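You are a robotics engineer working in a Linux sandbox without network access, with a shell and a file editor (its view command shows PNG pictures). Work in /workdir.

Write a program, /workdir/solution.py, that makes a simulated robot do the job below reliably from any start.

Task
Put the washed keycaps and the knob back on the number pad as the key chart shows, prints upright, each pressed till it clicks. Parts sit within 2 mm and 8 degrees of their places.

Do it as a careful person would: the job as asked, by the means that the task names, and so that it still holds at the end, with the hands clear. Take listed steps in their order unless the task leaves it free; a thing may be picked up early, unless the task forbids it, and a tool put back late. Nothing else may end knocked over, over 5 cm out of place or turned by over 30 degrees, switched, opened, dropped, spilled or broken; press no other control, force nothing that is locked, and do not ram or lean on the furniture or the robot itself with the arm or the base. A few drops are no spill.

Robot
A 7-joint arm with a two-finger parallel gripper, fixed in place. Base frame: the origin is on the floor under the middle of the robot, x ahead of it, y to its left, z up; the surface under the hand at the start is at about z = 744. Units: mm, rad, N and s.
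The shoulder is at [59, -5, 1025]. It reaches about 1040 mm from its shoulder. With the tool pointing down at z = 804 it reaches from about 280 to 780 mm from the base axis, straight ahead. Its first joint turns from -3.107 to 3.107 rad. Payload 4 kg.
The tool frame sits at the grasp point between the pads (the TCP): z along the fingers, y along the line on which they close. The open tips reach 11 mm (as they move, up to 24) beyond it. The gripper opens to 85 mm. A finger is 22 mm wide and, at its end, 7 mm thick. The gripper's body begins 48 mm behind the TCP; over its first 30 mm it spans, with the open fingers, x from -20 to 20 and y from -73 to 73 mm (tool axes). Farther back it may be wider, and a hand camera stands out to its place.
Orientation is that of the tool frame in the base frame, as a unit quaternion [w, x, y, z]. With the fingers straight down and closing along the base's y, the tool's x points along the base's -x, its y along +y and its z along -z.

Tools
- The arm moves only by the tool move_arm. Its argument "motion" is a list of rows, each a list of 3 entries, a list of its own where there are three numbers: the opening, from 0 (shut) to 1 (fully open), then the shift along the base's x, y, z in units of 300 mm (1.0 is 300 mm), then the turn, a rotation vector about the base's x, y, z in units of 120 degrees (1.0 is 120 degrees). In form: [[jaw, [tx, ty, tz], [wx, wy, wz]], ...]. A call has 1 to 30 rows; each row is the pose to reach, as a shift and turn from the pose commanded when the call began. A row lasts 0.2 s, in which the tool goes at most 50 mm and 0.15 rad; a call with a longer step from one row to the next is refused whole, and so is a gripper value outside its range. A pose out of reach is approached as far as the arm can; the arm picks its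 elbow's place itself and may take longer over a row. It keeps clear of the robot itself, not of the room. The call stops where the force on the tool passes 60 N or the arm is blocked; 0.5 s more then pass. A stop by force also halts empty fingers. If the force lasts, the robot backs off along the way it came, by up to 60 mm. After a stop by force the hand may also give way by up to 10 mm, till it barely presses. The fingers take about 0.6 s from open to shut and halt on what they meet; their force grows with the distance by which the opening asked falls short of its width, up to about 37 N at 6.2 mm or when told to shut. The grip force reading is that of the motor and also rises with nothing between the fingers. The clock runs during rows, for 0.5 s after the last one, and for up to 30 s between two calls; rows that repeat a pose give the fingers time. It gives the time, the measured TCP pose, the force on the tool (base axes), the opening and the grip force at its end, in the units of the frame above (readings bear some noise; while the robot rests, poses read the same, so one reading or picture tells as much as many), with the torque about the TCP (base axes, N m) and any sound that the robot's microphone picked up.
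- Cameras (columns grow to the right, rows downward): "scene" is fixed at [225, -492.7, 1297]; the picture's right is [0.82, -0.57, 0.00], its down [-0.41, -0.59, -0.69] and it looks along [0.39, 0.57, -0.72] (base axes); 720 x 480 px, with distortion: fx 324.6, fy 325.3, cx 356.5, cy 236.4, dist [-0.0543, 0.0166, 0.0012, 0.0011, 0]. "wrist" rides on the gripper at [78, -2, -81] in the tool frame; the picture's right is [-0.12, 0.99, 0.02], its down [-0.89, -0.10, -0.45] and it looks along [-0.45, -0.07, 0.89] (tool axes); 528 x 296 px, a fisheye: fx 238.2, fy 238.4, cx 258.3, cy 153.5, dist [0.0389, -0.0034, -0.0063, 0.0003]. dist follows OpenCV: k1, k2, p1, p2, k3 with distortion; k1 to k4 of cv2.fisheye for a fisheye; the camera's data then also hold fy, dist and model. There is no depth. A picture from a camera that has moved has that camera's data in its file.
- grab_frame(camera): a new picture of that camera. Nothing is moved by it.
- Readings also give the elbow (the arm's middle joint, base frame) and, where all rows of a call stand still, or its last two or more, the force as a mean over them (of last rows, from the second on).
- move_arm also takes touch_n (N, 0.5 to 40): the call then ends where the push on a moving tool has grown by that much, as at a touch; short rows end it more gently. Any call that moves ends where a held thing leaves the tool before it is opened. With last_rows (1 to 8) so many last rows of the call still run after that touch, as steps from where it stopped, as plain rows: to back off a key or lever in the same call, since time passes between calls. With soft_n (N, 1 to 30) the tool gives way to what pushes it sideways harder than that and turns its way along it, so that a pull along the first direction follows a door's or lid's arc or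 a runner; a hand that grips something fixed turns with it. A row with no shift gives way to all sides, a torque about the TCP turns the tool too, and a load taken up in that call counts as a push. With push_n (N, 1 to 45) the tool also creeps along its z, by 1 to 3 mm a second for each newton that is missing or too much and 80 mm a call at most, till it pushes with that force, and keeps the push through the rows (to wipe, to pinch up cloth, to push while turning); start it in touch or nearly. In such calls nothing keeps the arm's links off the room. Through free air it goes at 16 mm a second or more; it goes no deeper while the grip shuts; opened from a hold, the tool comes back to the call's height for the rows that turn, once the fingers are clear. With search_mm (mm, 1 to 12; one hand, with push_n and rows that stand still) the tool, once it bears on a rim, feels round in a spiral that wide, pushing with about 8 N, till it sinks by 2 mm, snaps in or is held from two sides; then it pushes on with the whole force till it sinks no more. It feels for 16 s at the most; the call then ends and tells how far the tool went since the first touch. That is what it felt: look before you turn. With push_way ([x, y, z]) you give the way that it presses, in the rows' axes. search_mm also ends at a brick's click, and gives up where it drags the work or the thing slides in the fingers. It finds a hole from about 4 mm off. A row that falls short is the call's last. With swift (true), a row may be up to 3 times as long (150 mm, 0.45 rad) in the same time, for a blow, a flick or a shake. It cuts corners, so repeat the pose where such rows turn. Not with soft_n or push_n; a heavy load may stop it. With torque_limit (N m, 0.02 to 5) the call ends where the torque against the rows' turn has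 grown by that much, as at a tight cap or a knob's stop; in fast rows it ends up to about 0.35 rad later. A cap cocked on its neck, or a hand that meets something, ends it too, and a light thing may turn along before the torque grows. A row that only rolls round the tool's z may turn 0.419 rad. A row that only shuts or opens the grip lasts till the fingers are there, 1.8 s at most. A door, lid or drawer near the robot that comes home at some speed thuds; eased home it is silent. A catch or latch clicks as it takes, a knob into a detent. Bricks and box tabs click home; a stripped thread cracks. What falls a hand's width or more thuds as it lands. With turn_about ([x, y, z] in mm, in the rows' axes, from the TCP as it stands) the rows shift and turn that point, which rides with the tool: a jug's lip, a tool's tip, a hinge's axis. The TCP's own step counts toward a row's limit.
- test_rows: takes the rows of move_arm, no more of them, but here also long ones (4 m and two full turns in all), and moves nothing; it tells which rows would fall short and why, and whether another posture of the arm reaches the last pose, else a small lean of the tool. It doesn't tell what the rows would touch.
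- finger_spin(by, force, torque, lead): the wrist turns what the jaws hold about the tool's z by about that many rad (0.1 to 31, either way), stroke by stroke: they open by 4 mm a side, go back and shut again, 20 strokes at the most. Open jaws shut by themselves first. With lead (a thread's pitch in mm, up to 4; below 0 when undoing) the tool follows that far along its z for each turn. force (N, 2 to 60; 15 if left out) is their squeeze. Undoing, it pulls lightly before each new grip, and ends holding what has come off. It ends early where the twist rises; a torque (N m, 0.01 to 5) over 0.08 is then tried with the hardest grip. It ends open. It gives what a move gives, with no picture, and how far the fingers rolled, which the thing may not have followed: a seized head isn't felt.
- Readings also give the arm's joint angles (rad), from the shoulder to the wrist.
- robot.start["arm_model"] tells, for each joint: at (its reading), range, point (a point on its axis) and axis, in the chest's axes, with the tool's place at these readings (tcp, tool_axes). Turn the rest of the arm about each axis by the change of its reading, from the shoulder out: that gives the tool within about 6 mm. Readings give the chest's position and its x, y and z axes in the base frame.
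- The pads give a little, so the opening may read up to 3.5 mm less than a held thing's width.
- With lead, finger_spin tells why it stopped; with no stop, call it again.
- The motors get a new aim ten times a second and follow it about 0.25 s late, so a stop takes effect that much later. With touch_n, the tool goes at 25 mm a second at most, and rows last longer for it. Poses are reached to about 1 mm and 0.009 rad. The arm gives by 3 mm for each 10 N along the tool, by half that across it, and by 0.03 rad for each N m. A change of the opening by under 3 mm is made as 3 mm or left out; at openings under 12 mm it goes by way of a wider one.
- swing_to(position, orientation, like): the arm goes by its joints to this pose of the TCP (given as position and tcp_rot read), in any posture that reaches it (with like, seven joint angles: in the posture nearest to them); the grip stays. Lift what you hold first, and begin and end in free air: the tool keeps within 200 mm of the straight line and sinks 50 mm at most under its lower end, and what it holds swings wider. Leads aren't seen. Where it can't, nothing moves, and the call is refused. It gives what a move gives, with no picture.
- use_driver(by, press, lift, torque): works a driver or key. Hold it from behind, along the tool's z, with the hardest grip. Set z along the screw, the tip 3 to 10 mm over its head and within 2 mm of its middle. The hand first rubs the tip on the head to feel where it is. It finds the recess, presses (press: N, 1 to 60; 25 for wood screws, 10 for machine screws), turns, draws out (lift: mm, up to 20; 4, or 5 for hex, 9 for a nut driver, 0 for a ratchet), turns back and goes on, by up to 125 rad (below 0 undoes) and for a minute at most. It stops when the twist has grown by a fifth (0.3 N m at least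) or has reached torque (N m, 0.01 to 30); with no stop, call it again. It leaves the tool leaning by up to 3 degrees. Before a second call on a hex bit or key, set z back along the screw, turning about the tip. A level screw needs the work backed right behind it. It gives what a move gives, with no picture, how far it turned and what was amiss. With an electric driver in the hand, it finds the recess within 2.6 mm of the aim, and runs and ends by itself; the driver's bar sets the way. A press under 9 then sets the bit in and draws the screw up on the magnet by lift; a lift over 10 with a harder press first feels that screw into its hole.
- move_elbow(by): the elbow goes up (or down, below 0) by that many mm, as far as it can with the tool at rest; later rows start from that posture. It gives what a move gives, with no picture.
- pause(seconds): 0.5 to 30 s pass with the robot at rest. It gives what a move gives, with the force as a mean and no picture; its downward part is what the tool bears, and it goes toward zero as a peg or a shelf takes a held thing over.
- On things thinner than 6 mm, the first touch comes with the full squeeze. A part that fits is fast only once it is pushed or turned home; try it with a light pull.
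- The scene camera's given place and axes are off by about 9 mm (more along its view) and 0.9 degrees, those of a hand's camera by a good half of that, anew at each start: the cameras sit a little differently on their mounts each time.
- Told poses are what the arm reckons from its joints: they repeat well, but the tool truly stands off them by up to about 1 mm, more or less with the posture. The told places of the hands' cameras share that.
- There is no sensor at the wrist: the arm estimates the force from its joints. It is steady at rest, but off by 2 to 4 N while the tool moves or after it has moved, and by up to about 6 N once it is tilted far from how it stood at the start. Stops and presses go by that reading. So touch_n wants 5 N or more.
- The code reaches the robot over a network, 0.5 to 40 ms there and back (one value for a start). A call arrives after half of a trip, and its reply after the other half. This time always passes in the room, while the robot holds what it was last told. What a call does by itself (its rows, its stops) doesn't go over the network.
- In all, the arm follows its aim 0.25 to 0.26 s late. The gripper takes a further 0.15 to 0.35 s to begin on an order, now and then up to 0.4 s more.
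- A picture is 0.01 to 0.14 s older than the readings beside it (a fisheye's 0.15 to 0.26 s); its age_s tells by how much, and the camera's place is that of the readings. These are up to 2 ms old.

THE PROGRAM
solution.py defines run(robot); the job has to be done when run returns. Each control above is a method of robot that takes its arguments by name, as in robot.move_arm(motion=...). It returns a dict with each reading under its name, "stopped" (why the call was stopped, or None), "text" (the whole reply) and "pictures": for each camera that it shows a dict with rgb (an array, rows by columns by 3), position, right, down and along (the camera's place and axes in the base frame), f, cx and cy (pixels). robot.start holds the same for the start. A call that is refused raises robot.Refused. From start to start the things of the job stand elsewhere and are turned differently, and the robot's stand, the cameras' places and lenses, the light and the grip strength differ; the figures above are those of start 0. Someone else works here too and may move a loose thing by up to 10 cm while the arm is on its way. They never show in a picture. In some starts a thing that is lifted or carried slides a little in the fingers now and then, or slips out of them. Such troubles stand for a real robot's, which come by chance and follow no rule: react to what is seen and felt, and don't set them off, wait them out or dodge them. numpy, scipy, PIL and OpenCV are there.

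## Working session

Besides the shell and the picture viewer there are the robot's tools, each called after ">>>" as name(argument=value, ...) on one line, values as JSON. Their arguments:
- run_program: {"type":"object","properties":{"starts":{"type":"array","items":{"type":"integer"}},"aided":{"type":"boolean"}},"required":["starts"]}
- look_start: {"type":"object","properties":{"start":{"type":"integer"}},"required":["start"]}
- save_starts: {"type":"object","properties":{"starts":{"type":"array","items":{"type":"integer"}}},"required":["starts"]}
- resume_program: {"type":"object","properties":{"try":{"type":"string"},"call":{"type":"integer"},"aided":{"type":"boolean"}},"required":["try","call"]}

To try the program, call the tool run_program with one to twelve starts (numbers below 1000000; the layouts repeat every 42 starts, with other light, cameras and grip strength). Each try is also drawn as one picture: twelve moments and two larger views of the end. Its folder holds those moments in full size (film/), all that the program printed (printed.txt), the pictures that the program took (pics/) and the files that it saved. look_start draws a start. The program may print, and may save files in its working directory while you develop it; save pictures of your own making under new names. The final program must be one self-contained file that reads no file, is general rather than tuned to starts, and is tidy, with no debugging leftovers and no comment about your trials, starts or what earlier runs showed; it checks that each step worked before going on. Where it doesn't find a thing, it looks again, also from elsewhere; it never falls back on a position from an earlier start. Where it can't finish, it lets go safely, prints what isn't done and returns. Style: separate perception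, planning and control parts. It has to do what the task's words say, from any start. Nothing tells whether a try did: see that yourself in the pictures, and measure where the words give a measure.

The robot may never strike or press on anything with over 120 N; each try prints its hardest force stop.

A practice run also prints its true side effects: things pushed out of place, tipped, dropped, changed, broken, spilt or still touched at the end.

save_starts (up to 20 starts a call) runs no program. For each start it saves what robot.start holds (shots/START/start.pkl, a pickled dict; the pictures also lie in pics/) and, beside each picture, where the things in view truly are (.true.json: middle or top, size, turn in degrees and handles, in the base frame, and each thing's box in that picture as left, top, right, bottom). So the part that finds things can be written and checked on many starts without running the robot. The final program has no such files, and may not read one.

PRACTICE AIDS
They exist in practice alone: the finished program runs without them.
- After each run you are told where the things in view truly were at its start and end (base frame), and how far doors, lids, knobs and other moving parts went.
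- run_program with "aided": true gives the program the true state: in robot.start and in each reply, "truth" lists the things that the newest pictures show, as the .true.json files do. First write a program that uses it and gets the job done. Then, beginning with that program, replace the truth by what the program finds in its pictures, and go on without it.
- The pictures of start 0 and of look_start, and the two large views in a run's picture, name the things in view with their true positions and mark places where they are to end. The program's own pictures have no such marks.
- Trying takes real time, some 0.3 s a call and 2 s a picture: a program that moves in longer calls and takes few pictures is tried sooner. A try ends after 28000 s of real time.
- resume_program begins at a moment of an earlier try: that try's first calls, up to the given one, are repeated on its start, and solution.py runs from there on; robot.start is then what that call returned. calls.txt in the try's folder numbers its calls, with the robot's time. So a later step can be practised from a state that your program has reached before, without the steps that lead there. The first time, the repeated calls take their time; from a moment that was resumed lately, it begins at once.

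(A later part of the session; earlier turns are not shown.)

```bash
cd /workdir && ls && wc -l src/*.py dev/*.py && cat src/50_control.py
```

```text
dev
out
pics
runs
shots
solution.py
src
src_v1
src_v2
start0
   153 src/00_head.py
   114 src/10_view.py
   101 src/20_pad.py
   311 src/30_parts.py
   292 src/40_plan.py
   472 src/50_control.py
    30 dev/ba.py
    37 dev/base.py
    11 dev/build.py
    16 dev/caps1.py
     5 dev/ed.py
    27 dev/ev.py
    16 dev/fin.py
    23 dev/glyph0.py
    13 dev/glyph1.py
    32 dev/glyph2.py
    27 dev/hook_drop.py
    11 dev/knob.py
    19 dev/mont.py
    37 dev/off.py
     8 dev/sheet.py
    23 dev/st.py
    15 dev/t0.py
    37 dev/t1.py
    20 dev/t10.py
     7 dev/t11.py
    11 dev/t12.py
    19 dev/t13.py
    21 dev/t14.py
    27 dev/t15.py
     9 dev/t16.py
    25 dev/t2.py
    18 dev/t3.py
     9 dev/t4.py
    27 dev/t5.py
    16 dev/t6.py
    16 dev/t7.py
    17 dev/t8.py
     7 dev/t9.py
    47 dev/vis.py
    36 dev/wrap.py
  2162 total
# ======================================================================================================
# Control
# ======================================================================================================

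class GiveUp(Exception):
    """The job can't go on."""


class Arm:
    """Moves the finger tips along poses and keeps track of the pose last commanded."""
    ROWS_A_CALL = 20

    def __init__(self, robot):
        self.robot = robot
        self.reading = robot.start
        self.aim = self.pose
        self.trust = 0.0  # the weight of the reckoned aim against the pose read after a free move
        self.asked_gap = min(self.gap, FULL_GAP)
        self.mount = np.zeros(6)
        self.clicks = 0

    @property
    def pose(self):
        w, x, y, z = self.reading["tcp_rot"]
        axes = Rotation.from_quat([x, y, z, w]).as_matrix()
        return Pose(np.array(self.reading["position"]) + TIP_REACH * axes[:, 2], axes)

    @property
    def gap(self):
        return self.reading["finger_gap"]

    @property
    def force(self):
        return np.array(self.reading.get("mean force", self.reading["wrist_force"]))

    def follow(self, poses, gap=None, rest=0, free=True):
        """Run through the poses and stand still for some rows.  False if the arm was stopped or fell short."""
        if gap is not None:
            self.asked_gap = float(np.clip(gap, 0, FULL_GAP))
        for first in range(0, len(poses), self.ROWS_A_CALL):
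            batch = poses[first:first + self.ROWS_A_CALL]
            if first + self.ROWS_A_CALL >= len(poses):
                batch = batch + batch[-1:] * rest
            rows = [[self.asked_gap / FULL_GAP, ((pose.tcp - self.aim.tcp) / 300).tolist(),
                     (turn_between(self.aim.axes, pose.axes) / (120 * DEG)).tolist()] for pose in batch]
            self.reading = self.robot.move_arm(motion=rows)
            self.clicks += any(word in str(self.reading.get("heard")) for word in ("snap", "click"))
            if self.reading["stopped"] or "out of reach" in self.reading["text"]:
                log('STOPPED', self.reading["stopped"], [l for l in self.reading["text"].split('\n') if 'reach' in l], self.reading['joint angles']) #DEV
                self.aim, self.trust = self.pose, 0.0
                return False
            self.aim = batch[-1]
        miss = self.pose.tip - self.aim.tip
        if free and (np.linalg.norm(miss) < 1.5 or not self.trust):
            self.aim = self.aim.moved((1 - self.trust) * miss, (1 - self.trust) * turn_between(self.aim.axes, self.pose.axes))
            self.trust = min(1 / (2 - self.trust), 0.9)
        if free and np.linalg.norm(miss) >= 1.5: log('MISS', miss, self.force, self.reading['joint angles']) #DEV
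        return True

    def set_gap(self, gap):
        self.follow([self.aim], gap, free=False)

    def swing(self, pose, like):
        """Go to a pose by the joints, in the posture nearest to the given angles.  False if that is refused."""
        x, y, z, w = Rotation.from_matrix(pose.axes).as_quat()
        try:
            self.reading = self.robot.swing_to(position=pose.tcp.tolist(), orientation=[w, x, y, z], like=like)
        except self.robot.Refused as refusal:
            log('REFUSED', refusal) #DEV
            return False
        self.aim, self.trust = self.pose, 0.0
        return not self.reading["stopped"]

    def look(self):
        picture = self.robot.grab_frame(camera="wrist")["pictures"]["wrist"]
        return View(picture, self.mount).hide_hand(self.pose, self.gap)


class Job:
    """The whole job, step by step."""
    PAD_VIEWS = (  # quarter turns of the wrist, height, lean in degrees, and the pixel at which the pad is to show
        (1.5, 55, 0, (0, 115)), (1, 50, 0, (0, 85)), (0.6, 70, 22, (0, 80)), (0, 70, 0, (145, 85)), (0, 50, 0, (95, 90)),
        (0, 50, 0, (-95, 90)), (0, 70, 0, (-145, 85)), (-0.6, 70, 22, (0, 80)), (-1.5, 55, 0, (0, 115)), (-1, 50, 0, (0, 85)))
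    PRESS_FORCES = (14.0, 22.0, 29.0, 36.0, 43.0)
    MOVES_A_PART = 12

    def __init__(self, robot):
        self.robot = robot
        self.arm = Arm(robot)
        self.model = ArmModel(robot.start)
        self.planner = Planner(self.model, View(robot.start["pictures"]["wrist"]).in_axes_of(self.arm.pose))
        self.pad_views = []
        self.overview = None  # the hand's pose and its view of the pad when all on it was last known to be in order
        self.first_force = 0

    @property
    def pad(self):
        return self.planner.pad

    @property
    def missing(self):
        return [name for name in ORDER if name not in self.planner.seated]

    def get_ready(self, bearing, roll):
        """Bring the arm into a plain posture, high over the table."""
        ready = Pose.of(at_height(self.model.shoulder + 450 * way(bearing), ROUGH_TABLE_Z + 230), bearing + roll)
        if self.arm.aim.tip[2] < ROUGH_TABLE_Z + 150:
            self.glide(self.arm.aim.at_height(ROUGH_TABLE_Z + 100), 15)
            self.glide(Pose(ready.tip, self.arm.aim.axes), 33)
        if not self.arm.swing(ready, [bearing, 0.4, 0.0, 1.5, 0.0, 1.25, roll]):
            self.glide(ready, 33)

    def travel(self, pose, gap=None, grip=None):
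        """Go to a pose, from a plain posture if the arm falls short at first.  False if the part in a grip is lost."""
        for _ in range(2):
            arrived = self.arm.follow(self.planner.route(self.arm.aim, pose, laden=grip is not None), gap, rest=3)
            if grip is not None and not arrived:
                self.arm.follow([self.arm.aim], rest=2)
                arrived = grip.fits(self.arm.gap) and self.arm.follow(self.planner.route(self.arm.aim, pose), rest=3)
            if grip is not None and not grip.fits(self.arm.gap):
                return False
            if arrived:
                return True
            self.get_ready(self.model.bearing(pose.tip), self.model.roll(pose))
        raise GiveUp("the arm can't get to the work")

    def glide(self, pose, step, gap=None, rest=0, free=True):
        return self.arm.follow(self.planner.line(self.arm.aim, pose, step), gap, rest, free)

    def look_at(self, target, heading, gap=None, **how):
        pose = self.planner.viewpoint(target, heading, **how)
        if pose is not None:
            self.travel(pose, gap)
        return self.arm.look()

    # ---- finding the pad ----

    def pad_searches(self):
        """Places to look for the pad: where the scene camera suggests it, then all round the robot."""
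        yield from guess_pad_places(View(self.robot.start["pictures"]["scene"]))[:1]
        yield from guess_pad_places(View(self.robot.grab_frame(camera="scene")["pictures"]["scene"]))[:1]
        for bearing in (0, 30, 60, -30, -60, -90):
            yield from guess_pad_places(self.arm.look())[:1]
            yield at_height(self.model.shoulder + 570 * way(bearing * DEG), ROUGH_TABLE_Z)

    def locate_pad(self):
        roll = np.copysign(np.pi / 2, self.arm.reading["joint angles"][6])
        for place in self.pad_searches():
            bearing = self.model.bearing(place)
            distance = min(level_distance(place, self.model.shoulder), 640)
            above = self.model.shoulder + distance * way(bearing) - 20 * way(bearing + roll)
            self.get_ready(bearing, roll)
            self.glide(Pose.of(at_height(above, ROUGH_TABLE_Z + 120), bearing + roll), 33, FULL_GAP, rest=2)
            view = self.arm.look()
            self.planner.pad = find_pad(view, ROUGH_TABLE_Z)
            log('rough', self.pad, self.arm.reading['joint angles']) #DEV
            if self.pad is not None and self.calibrate_camera(view, roll):
                return
            self.planner.pad = None
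        raise GiveUp("the number pad wasn't found")

    def calibrate_camera(self, first_view, roll):
        """Look at the stems from all sides and solve for the pad and the camera's mount."""
        middle = self.pad.world(STEM_Z * UP)
        self.pad_views = [first_view] + [
            self.look_at(middle, self.model.bearing(middle) + share * roll, height=height + 8, lean=lean * DEG, pixel=pixel)
            for share, height, lean, pixel in self.PAD_VIEWS]
        solved = calibrate(self.pad_views, self.pad)
        if solved is not None:
            self.planner.pad, self.arm.mount = solved
        return solved is not None

    def touch_mat(self, near):
        """Feel how much higher the mat is than it was seen; None if the fingers meet it far from there."""
        spot = self.planner.free_spot(near, self.planner.loose)
        pose = Pose.of(spot, self.model.bearing(spot) + np.copysign(np.pi / 2, self.model.roll(self.arm.aim)))
        self.travel(pose.moved(10 * UP), gap=0)
        for depth in (-2, 3, 7):
            self.glide(pose.moved(-depth * UP), 2.5, rest=2, free=False)
            if self.arm.pose.tip[2] > self.arm.aim.tip[2] + 1.5:
                break
        error = self.arm.pose.tip[2] + drawn_back(0) - spot[2]
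        log('touch', error, self.arm.force) #DEV
        return error if abs(error) < 5.5 else None

    def level_by_touch(self):
        """Settle the mat's height, and with it how far along the tool the camera sits."""
        for x in (0, 90, -90):
            error = self.touch_mat(self.pad.world([x, -90, 0]))
            solved = error is not None and calibrate(self.pad_views, self.pad, self.pad.origin[2] + error)
            if solved:
                self.planner.pad, self.arm.mount = solved
                self.planner.loose = [part.moved(error * UP) for part in self.planner.loose]
                return
        raise GiveUp("the mat isn't at the height at which it was seen")

    # ---- finding the parts ----

    def forget(self, part):
        self.planner.loose = [other for other in self.planner.loose if part.distance(other.middle[None]) > 3]

    def remember(self, *parts):
        """Note where parts lie; a vague one doesn't replace one that was seen well."""
        for part in sorted(parts, key=lambda part: part.vague):
            if not part.vague or all(other.distance(part.middle[None]) > 3 for other in self.planner.loose):
                self.forget(part)
                self.planner.loose.insert(0, part)

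    def parts_in(self, view, middle, radius, sought=None):
        """The upright parts that a view shows on the mat.  Any other blob stands vaguely for the part sought."""
        parts = []
        for blob in find_blobs(view, self.pad, middle, radius + 40):
            if level_distance(blob.mean(0), middle) < radius:
                found = parts_of(view, blob, self.pad)
                parts += [vague_part(sought, view, blob, self.pad.origin[2], self.pad.scale)] if sought and not found else found
        return parts

    def along_mat(self, flip=False):
        """The heading along the mat that is nearer to the hand's, or the other one."""
        side = np.copysign(1, self.model.roll(self.arm.aim)) * (-1 if flip else 1)
        return self.pad.yaw + (1 + side) * np.pi / 2

    def survey(self, sought=None, flip=False):
        """Look over the whole mat and list the loose parts."""
        heading = self.along_mat(flip)
        stations = np.array([280, 190, 100, 0, -100, -190, -280]) * np.copysign(1, self.pad.local(self.arm.aim.tip)[0])
        sightings = []
        for x in stations:
            view = self.look_at(self.pad.world([x, 0, 0]), heading, FULL_GAP, height=85, pixel=(0, 88))
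            sightings += [(np.linalg.norm(part.top - view.place), part) for part in self.parts_in(view, view.place, 190, sought)]
            note('survey', rough=None, pad=self.pad, mount=self.arm.mount) #DEV
        self.planner.loose = []
        self.remember(*(part for _, part in sorted(sightings, key=lambda sighting: -sighting[0])))
        log('survey', len(self.planner.loose), 'lacks', [n for n in self.missing if n not in [p.name for p in self.planner.loose if not p.vague]], 'vague', [self.pad.local(p.top)[:2] for p in self.planner.loose if p.vague]) #DEV

    def look_over_pad(self):
        view = self.look_at(self.pad.world([0, 10, STEM_Z]), self.along_mat(), gap=0, height=75, pixel=(0, 82))
        return self.arm.aim, view

    def search_pad(self, name):
        """Look for a part around the pad, and on it, by what has changed there."""
        pose, old = self.overview
        self.travel(pose, gap=0)
        view = self.arm.look()
        note('search', rough=None, pad=self.pad, mount=self.arm.mount, name=name, seated=list(self.planner.seated)) #DEV
        self.remember(*self.parts_in(view, self.pad.origin, 130, name))
        for blob in find_changes(old, view, self.pad):
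            if self.pad.beside_case(blob.mean(0)) < 5:
                self.remember(vague_part(name, view, blob, self.planner.floor_z(blob.mean(0)), self.pad.scale))
                log('change', len(blob), self.pad.local(self.planner.loose[0].top), show(self.planner.loose[0])) #DEV
                break

    def close_views(self, rough):
        """Views of a part from straight above, and then from either side."""
        move = None if rough.vague or rough.tilt > 0.1 else self.planner.homeward_move(rough, self.arm.aim)
        heading = move.grip.pose(rough).heading if move else self.model.bearing(rough.top)
        for pixel in ((0, 55), (-100, 75), (100, 75)):
            yield self.look_at(rough.middle, heading, gap=30, height=rough.top[2] - self.pad.origin[2] + 15, pixel=pixel)

    def inspect_on_pad(self, rough):
        """Look closely at a cap that was stood on others.  None if it isn't there."""
        for view in self.close_views(rough):
            part = track_part(view, rough, 4.5)
            note('inspect', rough=rough, pad=self.pad, mount=self.arm.mount) #DEV
            if part is not None and part.ink > LEGIBLE:
                return part
        return None

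    def inspect_on_mat(self, rough):
        """Look closely at a part, from more sides while its print is in doubt or unseen.  None if it isn't there."""
        views, sightings, something = [], [], None
        for view in self.close_views(rough):
            views.append(view)
            note('inspect', rough=rough, pad=self.pad, mount=self.arm.mount) #DEV
            for part in self.parts_in(view, rough.middle, 45, rough.name):
                if level_distance(part.middle, rough.middle) > 14:
                    self.remember(*[part] * (not part.vague))
                elif part.vague:
                    something = something or part
                else:
                    sightings.append(part)
            if any(part.lead > 0.2 and part.misfit < 0.25 for part in sightings):
                break
        if sightings:
            return max(sightings, key=lambda part: min(part.lead, 0.3) - part.misfit / 4)
        if something is None:
            self.remember(*self.parts_in(views[0], rough.middle, 130))
            return None
        part = resting_pose(views, something, self.pad)
        log('resting', show(part), part and round(part.tilt / DEG), self.pad.local(something.top)) #DEV
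        if part is None or part.misfit > 0.8:
            return None
        return part if part.misfit < 0.35 else something

    def find(self, name):
        """Look for a part where it was last seen, then everywhere.  None if it isn't found."""
        searches = [lambda: self.search_pad(name), lambda: self.survey(name), lambda: self.survey(name, flip=True)]
        for _ in range(15):
            places = [part for part in self.planner.loose if part.name == name]
            if not places:
                if not searches:
                    break
                self.planner.astray = True
                searches.pop(0)()
                continue
            rough = min(places, key=lambda part: (part.vague, part.vague and level_distance(part.top, self.pad.origin)))
            if self.pad.local(rough.middle)[2] < CASE[1][2]:
                part = self.inspect_on_mat(rough)
            else:
                part = rough if rough.vague else self.inspect_on_pad(rough)
            self.forget(rough)
            log('inspect', name, show(part), *(('moved', part.top - rough.top, round(wrap(part.yaw - rough.yaw) / DEG), 'lead', round(part.lead, 2), 'vague' * part.vague) if part else ())) #DEV
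            if part is not None:
                self.forget(part)
                self.remember(part)
                if part.name == name:
                    return part
        return None

    # ---- handling a part ----

    def take(self, part, grip):
        """Grip a part.  Returns the grip as it came about, or None with open fingers."""
        pose = grip.pose(part)
        self.travel(pose.moved(20 * UP), grip.opening)
        log('  take', grip.held.top, 'lean', round(np.linalg.norm(pose.lean) / DEG), 'roll', round(self.model.roll(pose) / DEG), round(grip.cover, 2), self.arm.reading['joint angles']) #DEV
        if self.glide(pose, 7, rest=1) and self.arm.pose.tip[2] < pose.tip[2] + 1.5:
            self.arm.set_gap(0 if part.vague else grip.width - 4)
            log('  gap', round(grip.width, 1), self.arm.gap, self.arm.reading['gripper_force']) #DEV
            if grip.fits(self.arm.gap):
                return replace(grip, held=replace(grip.held, top=self.arm.pose.local(part.top) * [1, 0, 1]))
            self.arm.set_gap(grip.opening)
        log('NOGRIP', part.name, self.arm.pose.tip - pose.tip) #DEV
        return None

    def carry(self, grip, end):
        """Take the held part to a little over a pose.  False if it was lost on the way."""
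        arrived = self.travel(grip.pose(end).moved((13 if end.name == KNOB else 8) * UP), grip=grip)
        self.arm.look(); now = self.arm.pose #DEV
        note('held', rough=replace(end, top=now.world(grip.held.top), axes=now.axes @ grip.held.axes), pad=self.pad, mount=self.arm.mount, seated=list(self.planner.seated)) #DEV
        if not arrived:
            log('LOST', end.name, self.arm.gap, self.pad.local(self.arm.pose.tip)) #DEV
            self.planner.astray = True
        return arrived

    def lower(self, pose):
        """Lower the held part to about this pose of the hand, till it bears.  Returns how far over the pose that is."""
        for depth in (1.0, 3.0, 5.0):
            went = self.glide(pose.moved(-depth * UP), 2.5, rest=2, free=False)
            over = self.arm.pose.tip[2] - pose.tip[2]
            if over + depth > 0.45 or not went:
                break
        log('  lower', depth, self.arm.pose.tip - pose.tip, self.arm.force, self.arm.gap) #DEV
        return over

    def let_go(self, grip):
        """Take the load off a part that bears, open the fingers and draw them up."""
        eased = self.arm.aim.at_height(self.arm.pose.tip[2] - 0.3)
        if eased.tip[2] > self.arm.aim.tip[2] + 0.5:
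            self.glide(eased, 2.5, free=False)
        self.arm.set_gap(grip.opening + SPARE_GAP if grip.held.vague else self.arm.gap + RELEASE_GAP)
        self.glide(eased.moved(14 * UP), 6)

    def onto_stem(self, grip, end):
        """Lower a part onto its stem, feeling about if it bears on the stem's top.  False if it is held off it still."""
        pose = grip.pose(end)
        proud = end.top[2] - home_pose(self.pad, end.name, CLICK_TRAVEL).top[2]
        for offset in ((0, 0, 0), (1.2, 0, 0), (-1.2, 0, 0), (0, 1.0, 0), (0, -1.0, 0)):
            trial = pose.moved(pose.axes @ offset)
            if any(offset):
                self.arm.follow([place.at_height(self.arm.pose.tip[2] + 2.5) for place in (self.arm.aim, trial, trial)], free=False)
            over = self.lower(trial) + proud
            if -2.5 < over < 1.9 or not grip.fits(self.arm.gap):
                return True
            if not 0 < over < 6:
                break
        return False

    def transfer(self, part, move):
        """Make a move.  True if the part may be on its stem then."""
        grip = self.take(part, move.grip)
        if grip is not None or part.vague:
            self.forget(part)
        if grip is None:
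            return False
        self.planner.astray = False
        if not self.carry(grip, move.end):
            return move.seats
        end = move.end
        if move.seats:
            if self.onto_stem(grip, end):
                self.let_go(grip)
                return True
            log('BACK', part.name) #DEV
            end = part
            if not self.carry(grip, end):
                return True
        self.lower(grip.pose(end))
        self.let_go(grip)
        self.remember(end)
        return False

    def sits_right(self, view, name, proud=0.0):
        """Whether a view shows a part on its seat with its print upright."""
        seat = home_pose(self.pad, name, proud)
        seen = track_part(view, seat, 1.5)
        if proud: note('set', rough=seat, pad=self.pad, mount=self.arm.mount, seated=list(self.planner.seated)) #DEV
        if proud: log('  set', show(seen), (seen.top - seat.top)[:2], round(wrap(seen.yaw - seat.yaw) / DEG, 1)) #DEV
        if seen is None or level_distance(seen.top, seat.top) > (3.5 if name == KNOB else 2.5):
            return False
        return name == KNOB or seen.ink > LEGIBLE / 3 and abs(wrap(seen.yaw - seat.yaw)) < 7 * DEG

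    def feel_top(self, pose):
        """Rest the shut fingers lightly on what lies at about this pose, and tell how far over the pose that is."""
        self.glide(pose.moved(-2.5 * UP), 3, rest=2, free=False)
        return self.arm.pose.tip[2] + drawn_back(0) - pose.tip[2]

    def press(self, name, clicks):
        """Push straight down on a part with the shut fingers, harder step by step, till it has clicked."""
        touch = Pose(home_pose(self.pad, name, CLICK_TRAVEL).top, self.arm.aim.axes)
        self.travel(touch.moved(8 * UP), gap=0)
        over, angles = self.feel_top(touch), self.arm.reading["joint angles"]
        if not -2.1 < over < 1.2:
            log('HEIGHT', name, over) #DEV
            return False
        for step in range(self.first_force, len(self.PRESS_FORCES)):
            lead = self.model.give(angles, touch.tip, -self.PRESS_FORCES[step] * UP)
            self.glide(touch.moved((over - 0.8) * UP).moved(*lead), 5, rest=2, free=False)
            if self.arm.clicks > clicks:
                self.first_force = max(step - 1, 0)
                break
        force = self.arm.force #DEV
        after = self.feel_top(touch)
        log('  press' if self.arm.clicks > clicks else 'NOCLICK', name, round(over, 1), self.PRESS_FORCES[step], force, 'after', after.round(1)) #DEV
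        self.glide(touch.moved(6 * UP), 8)
        return self.arm.clicks > clicks and after < 0.3

    def install(self, name):
        """Move a part on till it sits on its stem, and press it home."""
        for _ in range(self.MOVES_A_PART):
            part = self.find(name)
            move = part and self.planner.next_move(part, self.arm.aim)
            if move is None:
                log('NOMOVE' if part else 'NOTFOUND', name) #DEV
                return
            clicks = self.arm.clicks
            if self.transfer(part, move):
                pose, view = self.look_over_pad()
                if self.sits_right(view, name, CLICK_TRAVEL) and self.press(name, clicks):
                    self.overview = pose, view
                    self.planner.seated.append(name)
                    self.planner.loose = [other for other in self.planner.loose if other.name != name]
                    return
                self.planner.astray = True
                log('MISSET', name) #DEV
        log('TIRED', name) #DEV

    def work(self):
        self.locate_pad()
        self.survey()
        self.level_by_touch()
        self.overview = self.look_over_pad()
        for name in ORDER:
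            self.install(name)
        self.look_over_pad()
        note('final', rough=None, pad=self.pad, mount=self.arm.mount, seated=list(self.planner.seated)) #DEV


def run(robot):
    job = Job(robot)
    job.work()
    print("Not done:", job.missing)
```

```bash
cd /workdir && cat src/40_plan.py && cat dev/hook_drop.py dev/wrap.py dev/build.py
```

```text
# ======================================================================================================
# Planning
# ======================================================================================================

# Every other row goes first, so that the fingers have room beside most caps.
ORDER = ["-", "+", "Enter", "x", "/", "Num", "6", "5", "4", ".", "0", "7", "8", "9", "1", "2", "3", KNOB]
CARRY_HEIGHT, TRAVEL_HEIGHT, SEARCH_HEIGHT = 28.0, 49.0, 68.0  # of the finger tips over the mat
ROLL_LIMIT, LEAN_LIMIT = 160 * DEG, 52 * DEG
SPARE_GAP, RELEASE_GAP = 8.0, 5.5
EDGE_DEPTH = 2.4  # of a grip on a cap's top edge, with which it fits in between others
CAMERA_BOX = ((55.0, -28.0, -140.0), (112.0, 28.0, -85.0))
WRIST_BOX = ((-65.0, -50.0, -330.0), (90.0, 50.0, -130.0))
HAND_CORNERS = np.vstack([box_corners(CAMERA_BOX), box_corners(WRIST_BOX), [[0, 73, -60], [0, -73, -60]]])


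@dataclass
class Grip:
    """A hold on a part: the part in finger axes, its width between the pads, and how much of its side they cover."""
    held: Part
    width: float
    cover: float

    @classmethod
    def on(cls, part, side, pitch, reach, aside):
        """The camera stands at the angle `side` about the part's z and the hand leans about the closing line by
        `pitch`.  The tips go `reach` mm past the part's middle and stand `aside` mm towards the camera."""
        axes = turn_z(side) @ turn([0, -pitch, 0]) @ FINGERS_DOWN
        top = axes[2] * part.height / 2 - [aside, 0, reach]
        depths = np.linspace(0, part.height, 23)[:, None]
        sizes = part.size(depths).T
        lengths, widths = sizes[::-1] if round(side / (np.pi / 2)) % 2 else sizes
        along = np.outer(lengths, np.linspace(-0.5, 0.5, 11))
        points = top - depths[..., None] * axes[2] + along[..., None] * (way(side) @ axes)
        covered = (abs(points[..., 0]) < FINGER_HALF) & (points[..., 2] < 0.01)
        width = widths[covered.any(1)].max(initial=widths[0])
        cover = covered.mean() * max(lengths[-1] / (2 * FINGER_HALF), 1)
        return cls(replace(part, top=top - drawn_back(width) * UP, axes=axes.T), width, cover)

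    @property
    def opening(self):
        return self.width + SPARE_GAP * (2 if self.held.vague else 1)

    def fits(self, gap):
        """Whether the fingers hold the part if they have closed to this gap."""
        return gap > 7 if self.held.vague else -3.0 < gap - self.width < 2.5

    def pose(self, part):
        axes = part.axes @ self.held.axes.T
        return Pose(part.top - axes @ self.held.top, axes)


def grips_on(part, pitches, reaches, asides):
    """The grips with these figures that come more or less from above."""
    sides = np.arange(0, 360, 45 if part.name == KNOB else 90) * DEG
    grips = []
    for side, pitch in product(sides, np.array(pitches) * DEG):
        axes = Grip.on(part, side, pitch, 0, 0).pose(part).axes
        if -axes[2, 2] > np.cos(LEAN_LIMIT) and abs(axes[2, 1]) < 0.45:
            grips += [Grip.on(part, side, pitch, *place) for place in product(reaches, asides)]
    return grips


@dataclass
class Move:
    """Take a part with a grip and set it down as `end`, which is on its stem if `seats` is set."""
    grip: Grip
    end: Part
    seats: bool = False


class ArmModel:
    """What the arm reaches, and how it gives under a load."""
    JOINT_STIFFNESS = 9e5  # N mm per rad
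    TOOL_GIVE = 0.3  # mm per N

    def __init__(self, start):
        model, chest, chest_axes = start["arm_model"], np.array(start["chest position"]), np.array(start["chest axes"])
        self.angles = np.array(model["at"])
        self.points = np.array(model["point"]) @ chest_axes + chest
        self.axes = np.array(model["axis"]) @ chest_axes
        self.shoulder = at_height(self.points[0], self.points[1, 2])
        self.span = np.linalg.norm(np.diff(self.points[1::2], axis=0), axis=1).sum()
        self.hand = np.linalg.norm(np.array(model["tcp"]) @ chest_axes + chest - self.points[5]) + TIP_REACH

    def wrist(self, pose):
        return pose.tip - self.hand * pose.axes[:, 2]

    def bearing(self, point):
        return float(np.arctan2(point[1] - self.shoulder[1], point[0] - self.shoulder[0]))

    def roll(self, pose):
        """About the last joint's angle with the elbow up: 0 with the camera on the far side."""
        return wrap(pose.heading - self.bearing(self.wrist(pose)))

    def reaches(self, pose):
        return np.linalg.norm(self.wrist(pose) - self.shoulder) < self.span - 6 and abs(self.roll(pose)) < ROLL_LIMIT

    def give(self, angles, tip, force):
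        """The shift and twist by which the aim has to lead the finger tips for them to push with this force."""
        rotation, offset = np.eye(3), np.zeros(3)
        shift, twist = self.TOOL_GIVE * force * [0.5, 0.5, 1], np.zeros(3)
        for point, axis, change in zip(self.points, self.axes, np.array(angles) - self.angles):
            point, axis = rotation @ point + offset, rotation @ axis
            lever = np.cross(axis, tip - point)
            bend = lever @ force / self.JOINT_STIFFNESS
            shift, twist = shift + bend * lever, twist + bend * axis
            rotation, offset = turn(axis * change) @ rotation, turn(axis * change) @ (offset - point) + point
        return shift, twist


class Planner:
    """Chooses viewpoints, grips and ways from what is known of the pad and the parts."""

    def __init__(self, model, camera):
        self.model = model
        self.camera = camera  # a view of the hand camera in finger axes
        self.pad = None
        self.loose = []
        self.seated = []
        self.astray = False  # a part may lie anywhere and anyhow, also on top of the keys

    # ---- room ----

    @property
    def travel_z(self):
        return self.pad.world((SEARCH_HEIGHT if self.astray else TRAVEL_HEIGHT) * UP)[2]

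    def raised(self, pose):
        return pose.at_height(max(self.travel_z, pose.tip[2]))

    def others(self, part):
        return [other for other in self.loose if other is not part] + [home_pose(self.pad, name) for name in self.seated]

    def floor_z(self, point):
        """The height of what lies under a point: the mat, the pad or a seated part."""
        local = at_height(self.pad.local(point), 1)
        tops = [self.pad.world(box[1])[2] for box in (CASE, KEY_FIELD) if box_distance(local, box) < 0]
        homes = [home_pose(self.pad, name) for name in self.seated]
        tops += [home.top[2] for home in homes if home.distance(at_height(point, home.top[2])[None]) < 3.5]
        return max(tops, default=self.pad.origin[2])

    def chart_clearance(self, pose):
        """How far the hand stays in front of the key chart, which leans back from behind the mat."""
        local = (pose.world(HAND_CORNERS) - self.pad.origin) @ self.pad.axes
        return float((MAT_Y[1] - 4 + 0.5 * local[:, 2] - local[:, 1]).min())

    def clearance(self, pose, gap, parts):
        """The least distance from the hand to the mat, the pad and these parts."""
        points = pose.world(np.vstack(hand_blocks(round(gap)) + [HAND_CORNERS]))
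        points = points[points[:, 2] < max(self.travel_z, pose.tip[2] + 5)]
        return min([points[:, 2].min() - self.pad.origin[2]]
                   + [box_distance(self.pad.local(points), box) for box in PAD_BOXES]
                   + [part.distance(points) for part in parts if level_distance(part.top, pose.tip) < 120])

    def possible(self, pose):
        return self.model.reaches(pose) and self.model.reaches(self.raised(pose)) and self.chart_clearance(pose) > 0

    def free_spot(self, near, others, room=35.0):
        """A clear, well reachable place on the mat, close to the given one."""
        x, y = np.meshgrid(np.arange(MAT_X[0] + 50, MAT_X[1] - 50, 6), np.arange(MAT_Y[0] + 35, MAT_Y[1] - 60, 6))
        local = np.stack([x.ravel(), y.ravel(), 0 * x.ravel()], 1)
        spots = self.pad.world(local)
        free = np.array([box_distance(point, CASE) - 15 for point in local])
        for part in others:
            free = np.minimum(free, np.linalg.norm((spots - part.top)[:, :2], axis=1) - part.size(0).max() * 0.7)
        stretch = np.linalg.norm((spots - self.model.shoulder)[:, :2], axis=1) - (self.model.span - 25 - room)
        cost = np.linalg.norm((spots - near)[:, :2], axis=1) + 20 * (np.maximum(room - free, 0) + np.maximum(stretch, 0))
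        return spots[cost.argmin()]

    # ---- ways and viewpoints ----

    def line(self, start, end, step=33.0):
        """Poses from one to another; the wrist turns the way that its range allows and keeps off the chart."""
        model = self.model
        swing = model.roll(end) - model.roll(start) + wrap(model.bearing(model.wrist(end)) - model.bearing(model.wrist(start)))
        angle = abs(swing) + np.linalg.norm(end.lean - start.lean)
        count = int(max(np.linalg.norm(end.tip - start.tip) / step, angle / 0.14)) + 1
        poses = []
        for share in np.arange(1, count) / count:
            pose = Pose.of(start.tip + share * (end.tip - start.tip), start.heading + share * swing,
                           start.lean + share * (end.lean - start.lean))
            if self.pad is not None and self.chart_clearance(start) > -3:
                pose = pose.moved(min(self.chart_clearance(pose), 0) * self.pad.axes[:, 1])
            poses.append(pose)
        return poses + [end]

    def route(self, start, end, laden=False):
        """Up, across and down.  A part is carried low where there is nothing high, so that it can't fall far."""
        def lifted(pose):
            low = laden and self.pad.beside_case(pose.tip) > 55 and pose.axes[2, 2] < -0.95
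            return pose.at_height(max(self.pad.origin[2] + CARRY_HEIGHT, pose.tip[2])) if low else self.raised(pose)

        over_start, over_end = lifted(start), lifted(end)
        rise = self.line(start, over_start, 15) if over_start.tip[2] > start.tip[2] + 1 else []
        fall = self.line(over_end, end, 12) if over_end.tip[2] > end.tip[2] else []
        if not laden:
            return rise + self.line(over_start, over_end) + fall
        across = self.line(*(pose.at_height(self.pad.origin[2] + CARRY_HEIGHT) for pose in (start, end)), 26)
        return rise + [over_start] + [lifted(pose) for pose in across] + [over_end] + fall

    def viewpoint(self, target, heading, height=0.0, lean=0.0, pixel=(0, 55)):
        """A pose near this heading that shows the target at a pixel, counted from the middle of the picture's top."""
        sight = self.camera.rays(np.add(pixel, [self.camera.middle[0], 0]))
        z = max(self.pad.origin[2] + height, self.travel_z)
        outward = np.cross(way(self.model.bearing(target)), UP)
        options = product(range(-180, 180, 15), (0, 8, 16, 24, 32))
        for swing, extra in sorted(options, key=lambda option: abs(option[0]) + 4 * option[1]):
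            pose = Pose.of(target, heading + swing * DEG, (lean + extra * DEG) * outward)
            pose, ray = pose.moved(-pose.axes @ self.camera.place), pose.axes @ sight
            pose = pose.moved((z - pose.tip[2]) / ray[2] * ray)
            if self.possible(pose):
                return pose
        return None

    # ---- moves ----

    def options(self, part, grips, ends, now):
        """The moves with these grips and ends that the arm can make, the best first."""
        options = []
        for grip in grips:
            take = grip.pose(part)
            for end in ends if self.possible(take) else []:
                put = grip.pose(end)
                if -put.axes[2, 2] > np.cos(LEAN_LIMIT) and self.possible(put):
                    rolls = np.array([self.model.roll(pose) for pose in (now, take, put)])
                    cost = (0.2 * abs(np.diff(rolls)).sum() + 2 * np.maximum(abs(rolls[1:]) - 2.3, 0).sum()
                            + 12 * max(np.linalg.norm(take.lean), np.linalg.norm(put.lean))
                            + 0.25 * abs(grip.held.middle[0]) + 0.1 * (grip.held.middle[2] + grip.width) - 8 * grip.cover)
                    options.append((cost, Move(grip, end)))
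        return [move for _, move in sorted(options, key=lambda option: option[0])]

    def first_with_room(self, part, moves, to_take=1.5, to_put=1.0):
        others = self.others(part)
        for move in moves:
            grip = move.grip
            if (self.clearance(grip.pose(move.end), grip.width + RELEASE_GAP, others) > to_put
                    and self.clearance(grip.pose(part), grip.opening, others) > to_take):
                return move
        return None

    def perches(self, name):
        """The places beside a cap's seat where it can stand on seated caps, turned as it has to be."""
        home = home_pose(self.pad, name)
        seated = [home_pose(self.pad, other) for other in self.seated if other != KNOB]
        places = [home.moved(self.pad.axes @ way(angle * DEG) * PITCH * self.pad.scale) for angle in (0, 90, 180, 270)]
        return [place.moved(home.height * UP) for place in places
                if all(any(cap.distance(corner[None]) < 1 for cap in seated) for corner in place.ring(0))]

    def next_move(self, part, now):
        """A move that brings a part nearer to its seat, by way of a handier place if it lies awkwardly; or None."""
        upright = part.tilt < 3 * DEG and not part.vague
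        return (self.homeward_move(part, now) if upright else None) or self.handier_move(part, now)

    def homeward_move(self, part, now):
        """A part goes to its stem in a firm grip if the fingers have room there.
        Else it is stood on a neighbour, and from there taken by its top edge."""
        seat, others, round_part = home_pose(self.pad, part.name, CLICK_TRAVEL), self.others(part), part.name == KNOB
        reaches, asides = np.array([0.2, 0.1, 0.0]) * part.height, [0] if round_part else [0, -3, 3]
        firm = grips_on(part, (0, 4, 8, 12), reaches, asides)
        perches = self.perches(part.name)
        if any(self.clearance(grip.pose(seat), grip.width + RELEASE_GAP, others) > 1
               for grip in grips_on(seat, [0], reaches, asides)):
            seats = [seat.moved(twist=spin * DEG * UP) for spin in range(0, 360, 45 if round_part else 360)]
            move = self.first_with_room(part, self.options(part, firm, seats, now))
        elif any(np.linalg.norm(perch.top - part.top) < 6 for perch in perches):
            by_edge = grips_on(part, [0], [EDGE_DEPTH - part.height / 2], [0])
            over_seat = home_pose(self.pad, part.name, EDGE_DEPTH + 0.5)
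            move = self.first_with_room(part, self.options(part, by_edge, [over_seat], now), to_put=0.0)
        else:
            inmost = sorted(perches, key=lambda perch: level_distance(perch.top, self.pad.origin))[:1]
            return self.first_with_room(part, self.options(part, firm, inmost, now))
        return move and replace(move, seats=True)

    def handier_move(self, part, now):
        """A move to a free place on the mat that leaves the part upright, or at least nearer to that."""
        overturned = part.tilt > 1
        spot = self.free_spot(part.top, self.others(part), 60 if overturned else 35)
        if part.vague:
            grips = grips_on(part, (0, 12, 24), np.arange(-1, 0.41, 0.05) * part.height, (0, -3, 3))
        else:
            reaches = np.array([0.2, 0.0, -0.15, -0.28]) * part.height
            grips = grips_on(part, range(-180, 180, 6), reaches, (0, -4, 4, -8, 8))
        for tilt in [0, 20 * DEG, 35 * DEG, part.side_tilt, part.side_tilt + 12 * DEG, np.pi] if overturned else [0]:
            attitudes = product({tilt, -tilt}, (0, -90, 90, 180) if overturned else (0, -90, 90))
            ends = [part.resting(spot, self.pad.axes @ turn([0, lean, 0]) @ turn_z(yaw * DEG)) for lean, yaw in attitudes]
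            moves = self.options(part, grips, ends, now)
            move = self.first_with_room(part, moves, to_take=0.2 if part.vague else 1.2, to_put=0.5)
            if move is not None:
                return move
        return self.first_with_room(part, moves, to_take=-1.5)



# practice only: let go of parts on purpose, to exercise the recovery
_rng = {}
_dropped = set()
_carry = Job.carry
def _drop_carry(self, grip, end):
    rng = _rng.setdefault('r', np.random.default_rng(int(abs(self.pad.origin[1]) * 1000)))
    if end.name not in _dropped and self.pad.beside_case(end.top) == 0:
        _dropped.add(end.name)
        if rng.random() < DROP_P or end.name == KNOB:
            poses = self.planner.route(self.arm.aim, grip.pose(end).moved(8 * UP), laden=True)
            want = rng.choice([0, 0, rng.uniform(0, 14), rng.uniform(0, 14)])
            if want:
                k = next(i for i, p in enumerate(poses) if self.pad.beside_case(p.tip) < want)
                fine = self.planner.line(poses[k - 1], poses[k], 1)
                path = poses[:k] + [next(p for p in fine if self.pad.beside_case(p.tip) < want).moved(rng.uniform(-6, 6, 3) * [1, 1, 0])]
            else:
                ks = [i for i, p in enumerate(poses) if self.pad.beside_case(p.tip) == 0 and p.tip[2] > self.planner.travel_z - 1]
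                k = rng.choice(ks); path = poses[:k] + [poses[k].moved(rng.uniform(-9, 9, 3) * [1, 1, 0])]
            self.arm.follow(path)
            asked = self.arm.asked_gap
            self.arm.set_gap(self.arm.gap + 12); self.glide(self.arm.aim.moved(20 * UP), 15); self.arm.set_gap(asked)
            log('DROP', end.name, self.pad.local(self.arm.pose.tip)); self.planner.astray = True
            return False
    return _carry(self, grip, end)
Job.carry = _drop_carry
DROP_P = 0.4


import pickle, copy, time, traceback, dataclasses
np.set_printoptions(suppress=True, precision=1, linewidth=250)
_S = dict(t=0, n=0, pic=None, notes=[], pics=[], truth=None, lines=[])
def _plain(v): return ('DC', type(v).__name__, copy.deepcopy(v.__dict__)) if dataclasses.is_dataclass(v) else copy.deepcopy(v)
def log(*a): _S['lines'].append(' '.join(str(x) for x in (f"[{_S['n']} {_S['t']:.0f}s p{len(_S['pics'])-1}]",) + a))
def note(tag, **k): _S['notes'].append((tag, len(_S['pics']) - 1, {a: _plain(b) for a, b in k.items()}))
def show(p):
    if p is None: return 'None'
    s = f'{p.name} m{p.misfit:.2f} i{p.ink:.2f}'
    if _S['truth']:
        t = min(_S['truth'], key=lambda t: np.linalg.norm(np.array(t['centre']) - p.middle))
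        if np.linalg.norm(np.array(t['centre']) - p.middle) < 14: s += f" T{p.middle - t['centre']} {wrap(p.yaw - t['yaw'] * DEG) / DEG:.0f} {t['tilt']}"
    return s
class _Robot:
    def __init__(s, r): s.r = r; s.start = r.start; s.Refused = r.Refused; s.last = r.start
    def __getattr__(s, name):
        def f(**k):
            r = getattr(s.r, name)(**k); _S['n'] += 1
            if 'position' in r: s.last = r; _S['t'] = r['t']
            if r.get('heard') not in (None, 'snap'): log('HEARD', r['heard'])
            if name == 'grab_frame':
                _S['truth'] = r.get('truth')
                _S['pics'].append((r['pictures'][k['camera']], {a: s.last[a] for a in ('position', 'tcp_rot', 'finger_gap', 'joint angles', 't')}, r.get('truth')))
            return r
        return f
_run = run
def run(robot):
    t0 = time.process_time()
    try: _run(_Robot(robot))
    except Exception: log('CRASH', traceback.format_exc())
    log('cpu', round(time.process_time() - t0))
    open('log.txt', 'w').write('\n'.join(_S['lines']) + '\n')
    for l in [l for l in _S['lines'] if l.split()[3].isupper()][:4]: print(l[:100] if 'CRASH' not in l else l[-400:])
    pickle.dump((_S['pics'], _S['notes']), open('data.pkl', 'wb'))
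import sys,glob,re
def source(dev=True):
    s=''.join(open(f).read() for f in sorted(glob.glob('/workdir/src/[0-9]*.py')))
    s=s.replace('#PRINTS\n',open('/workdir/src/prints.txt').read()+'\n')
    if not dev: s=''.join(l for l in s.splitlines(True) if '#DEV' not in l)
    return s.rstrip()+'\n'
if __name__=='__main__':
    dev='final' not in sys.argv
    s=source(dev)
    if dev: s+=open('/workdir/dev/wrap.py').read()+''.join(open(f).read() for f in sys.argv[1:])
    open('/workdir/solution.py','w').write(s); compile(s,'s','exec')
```

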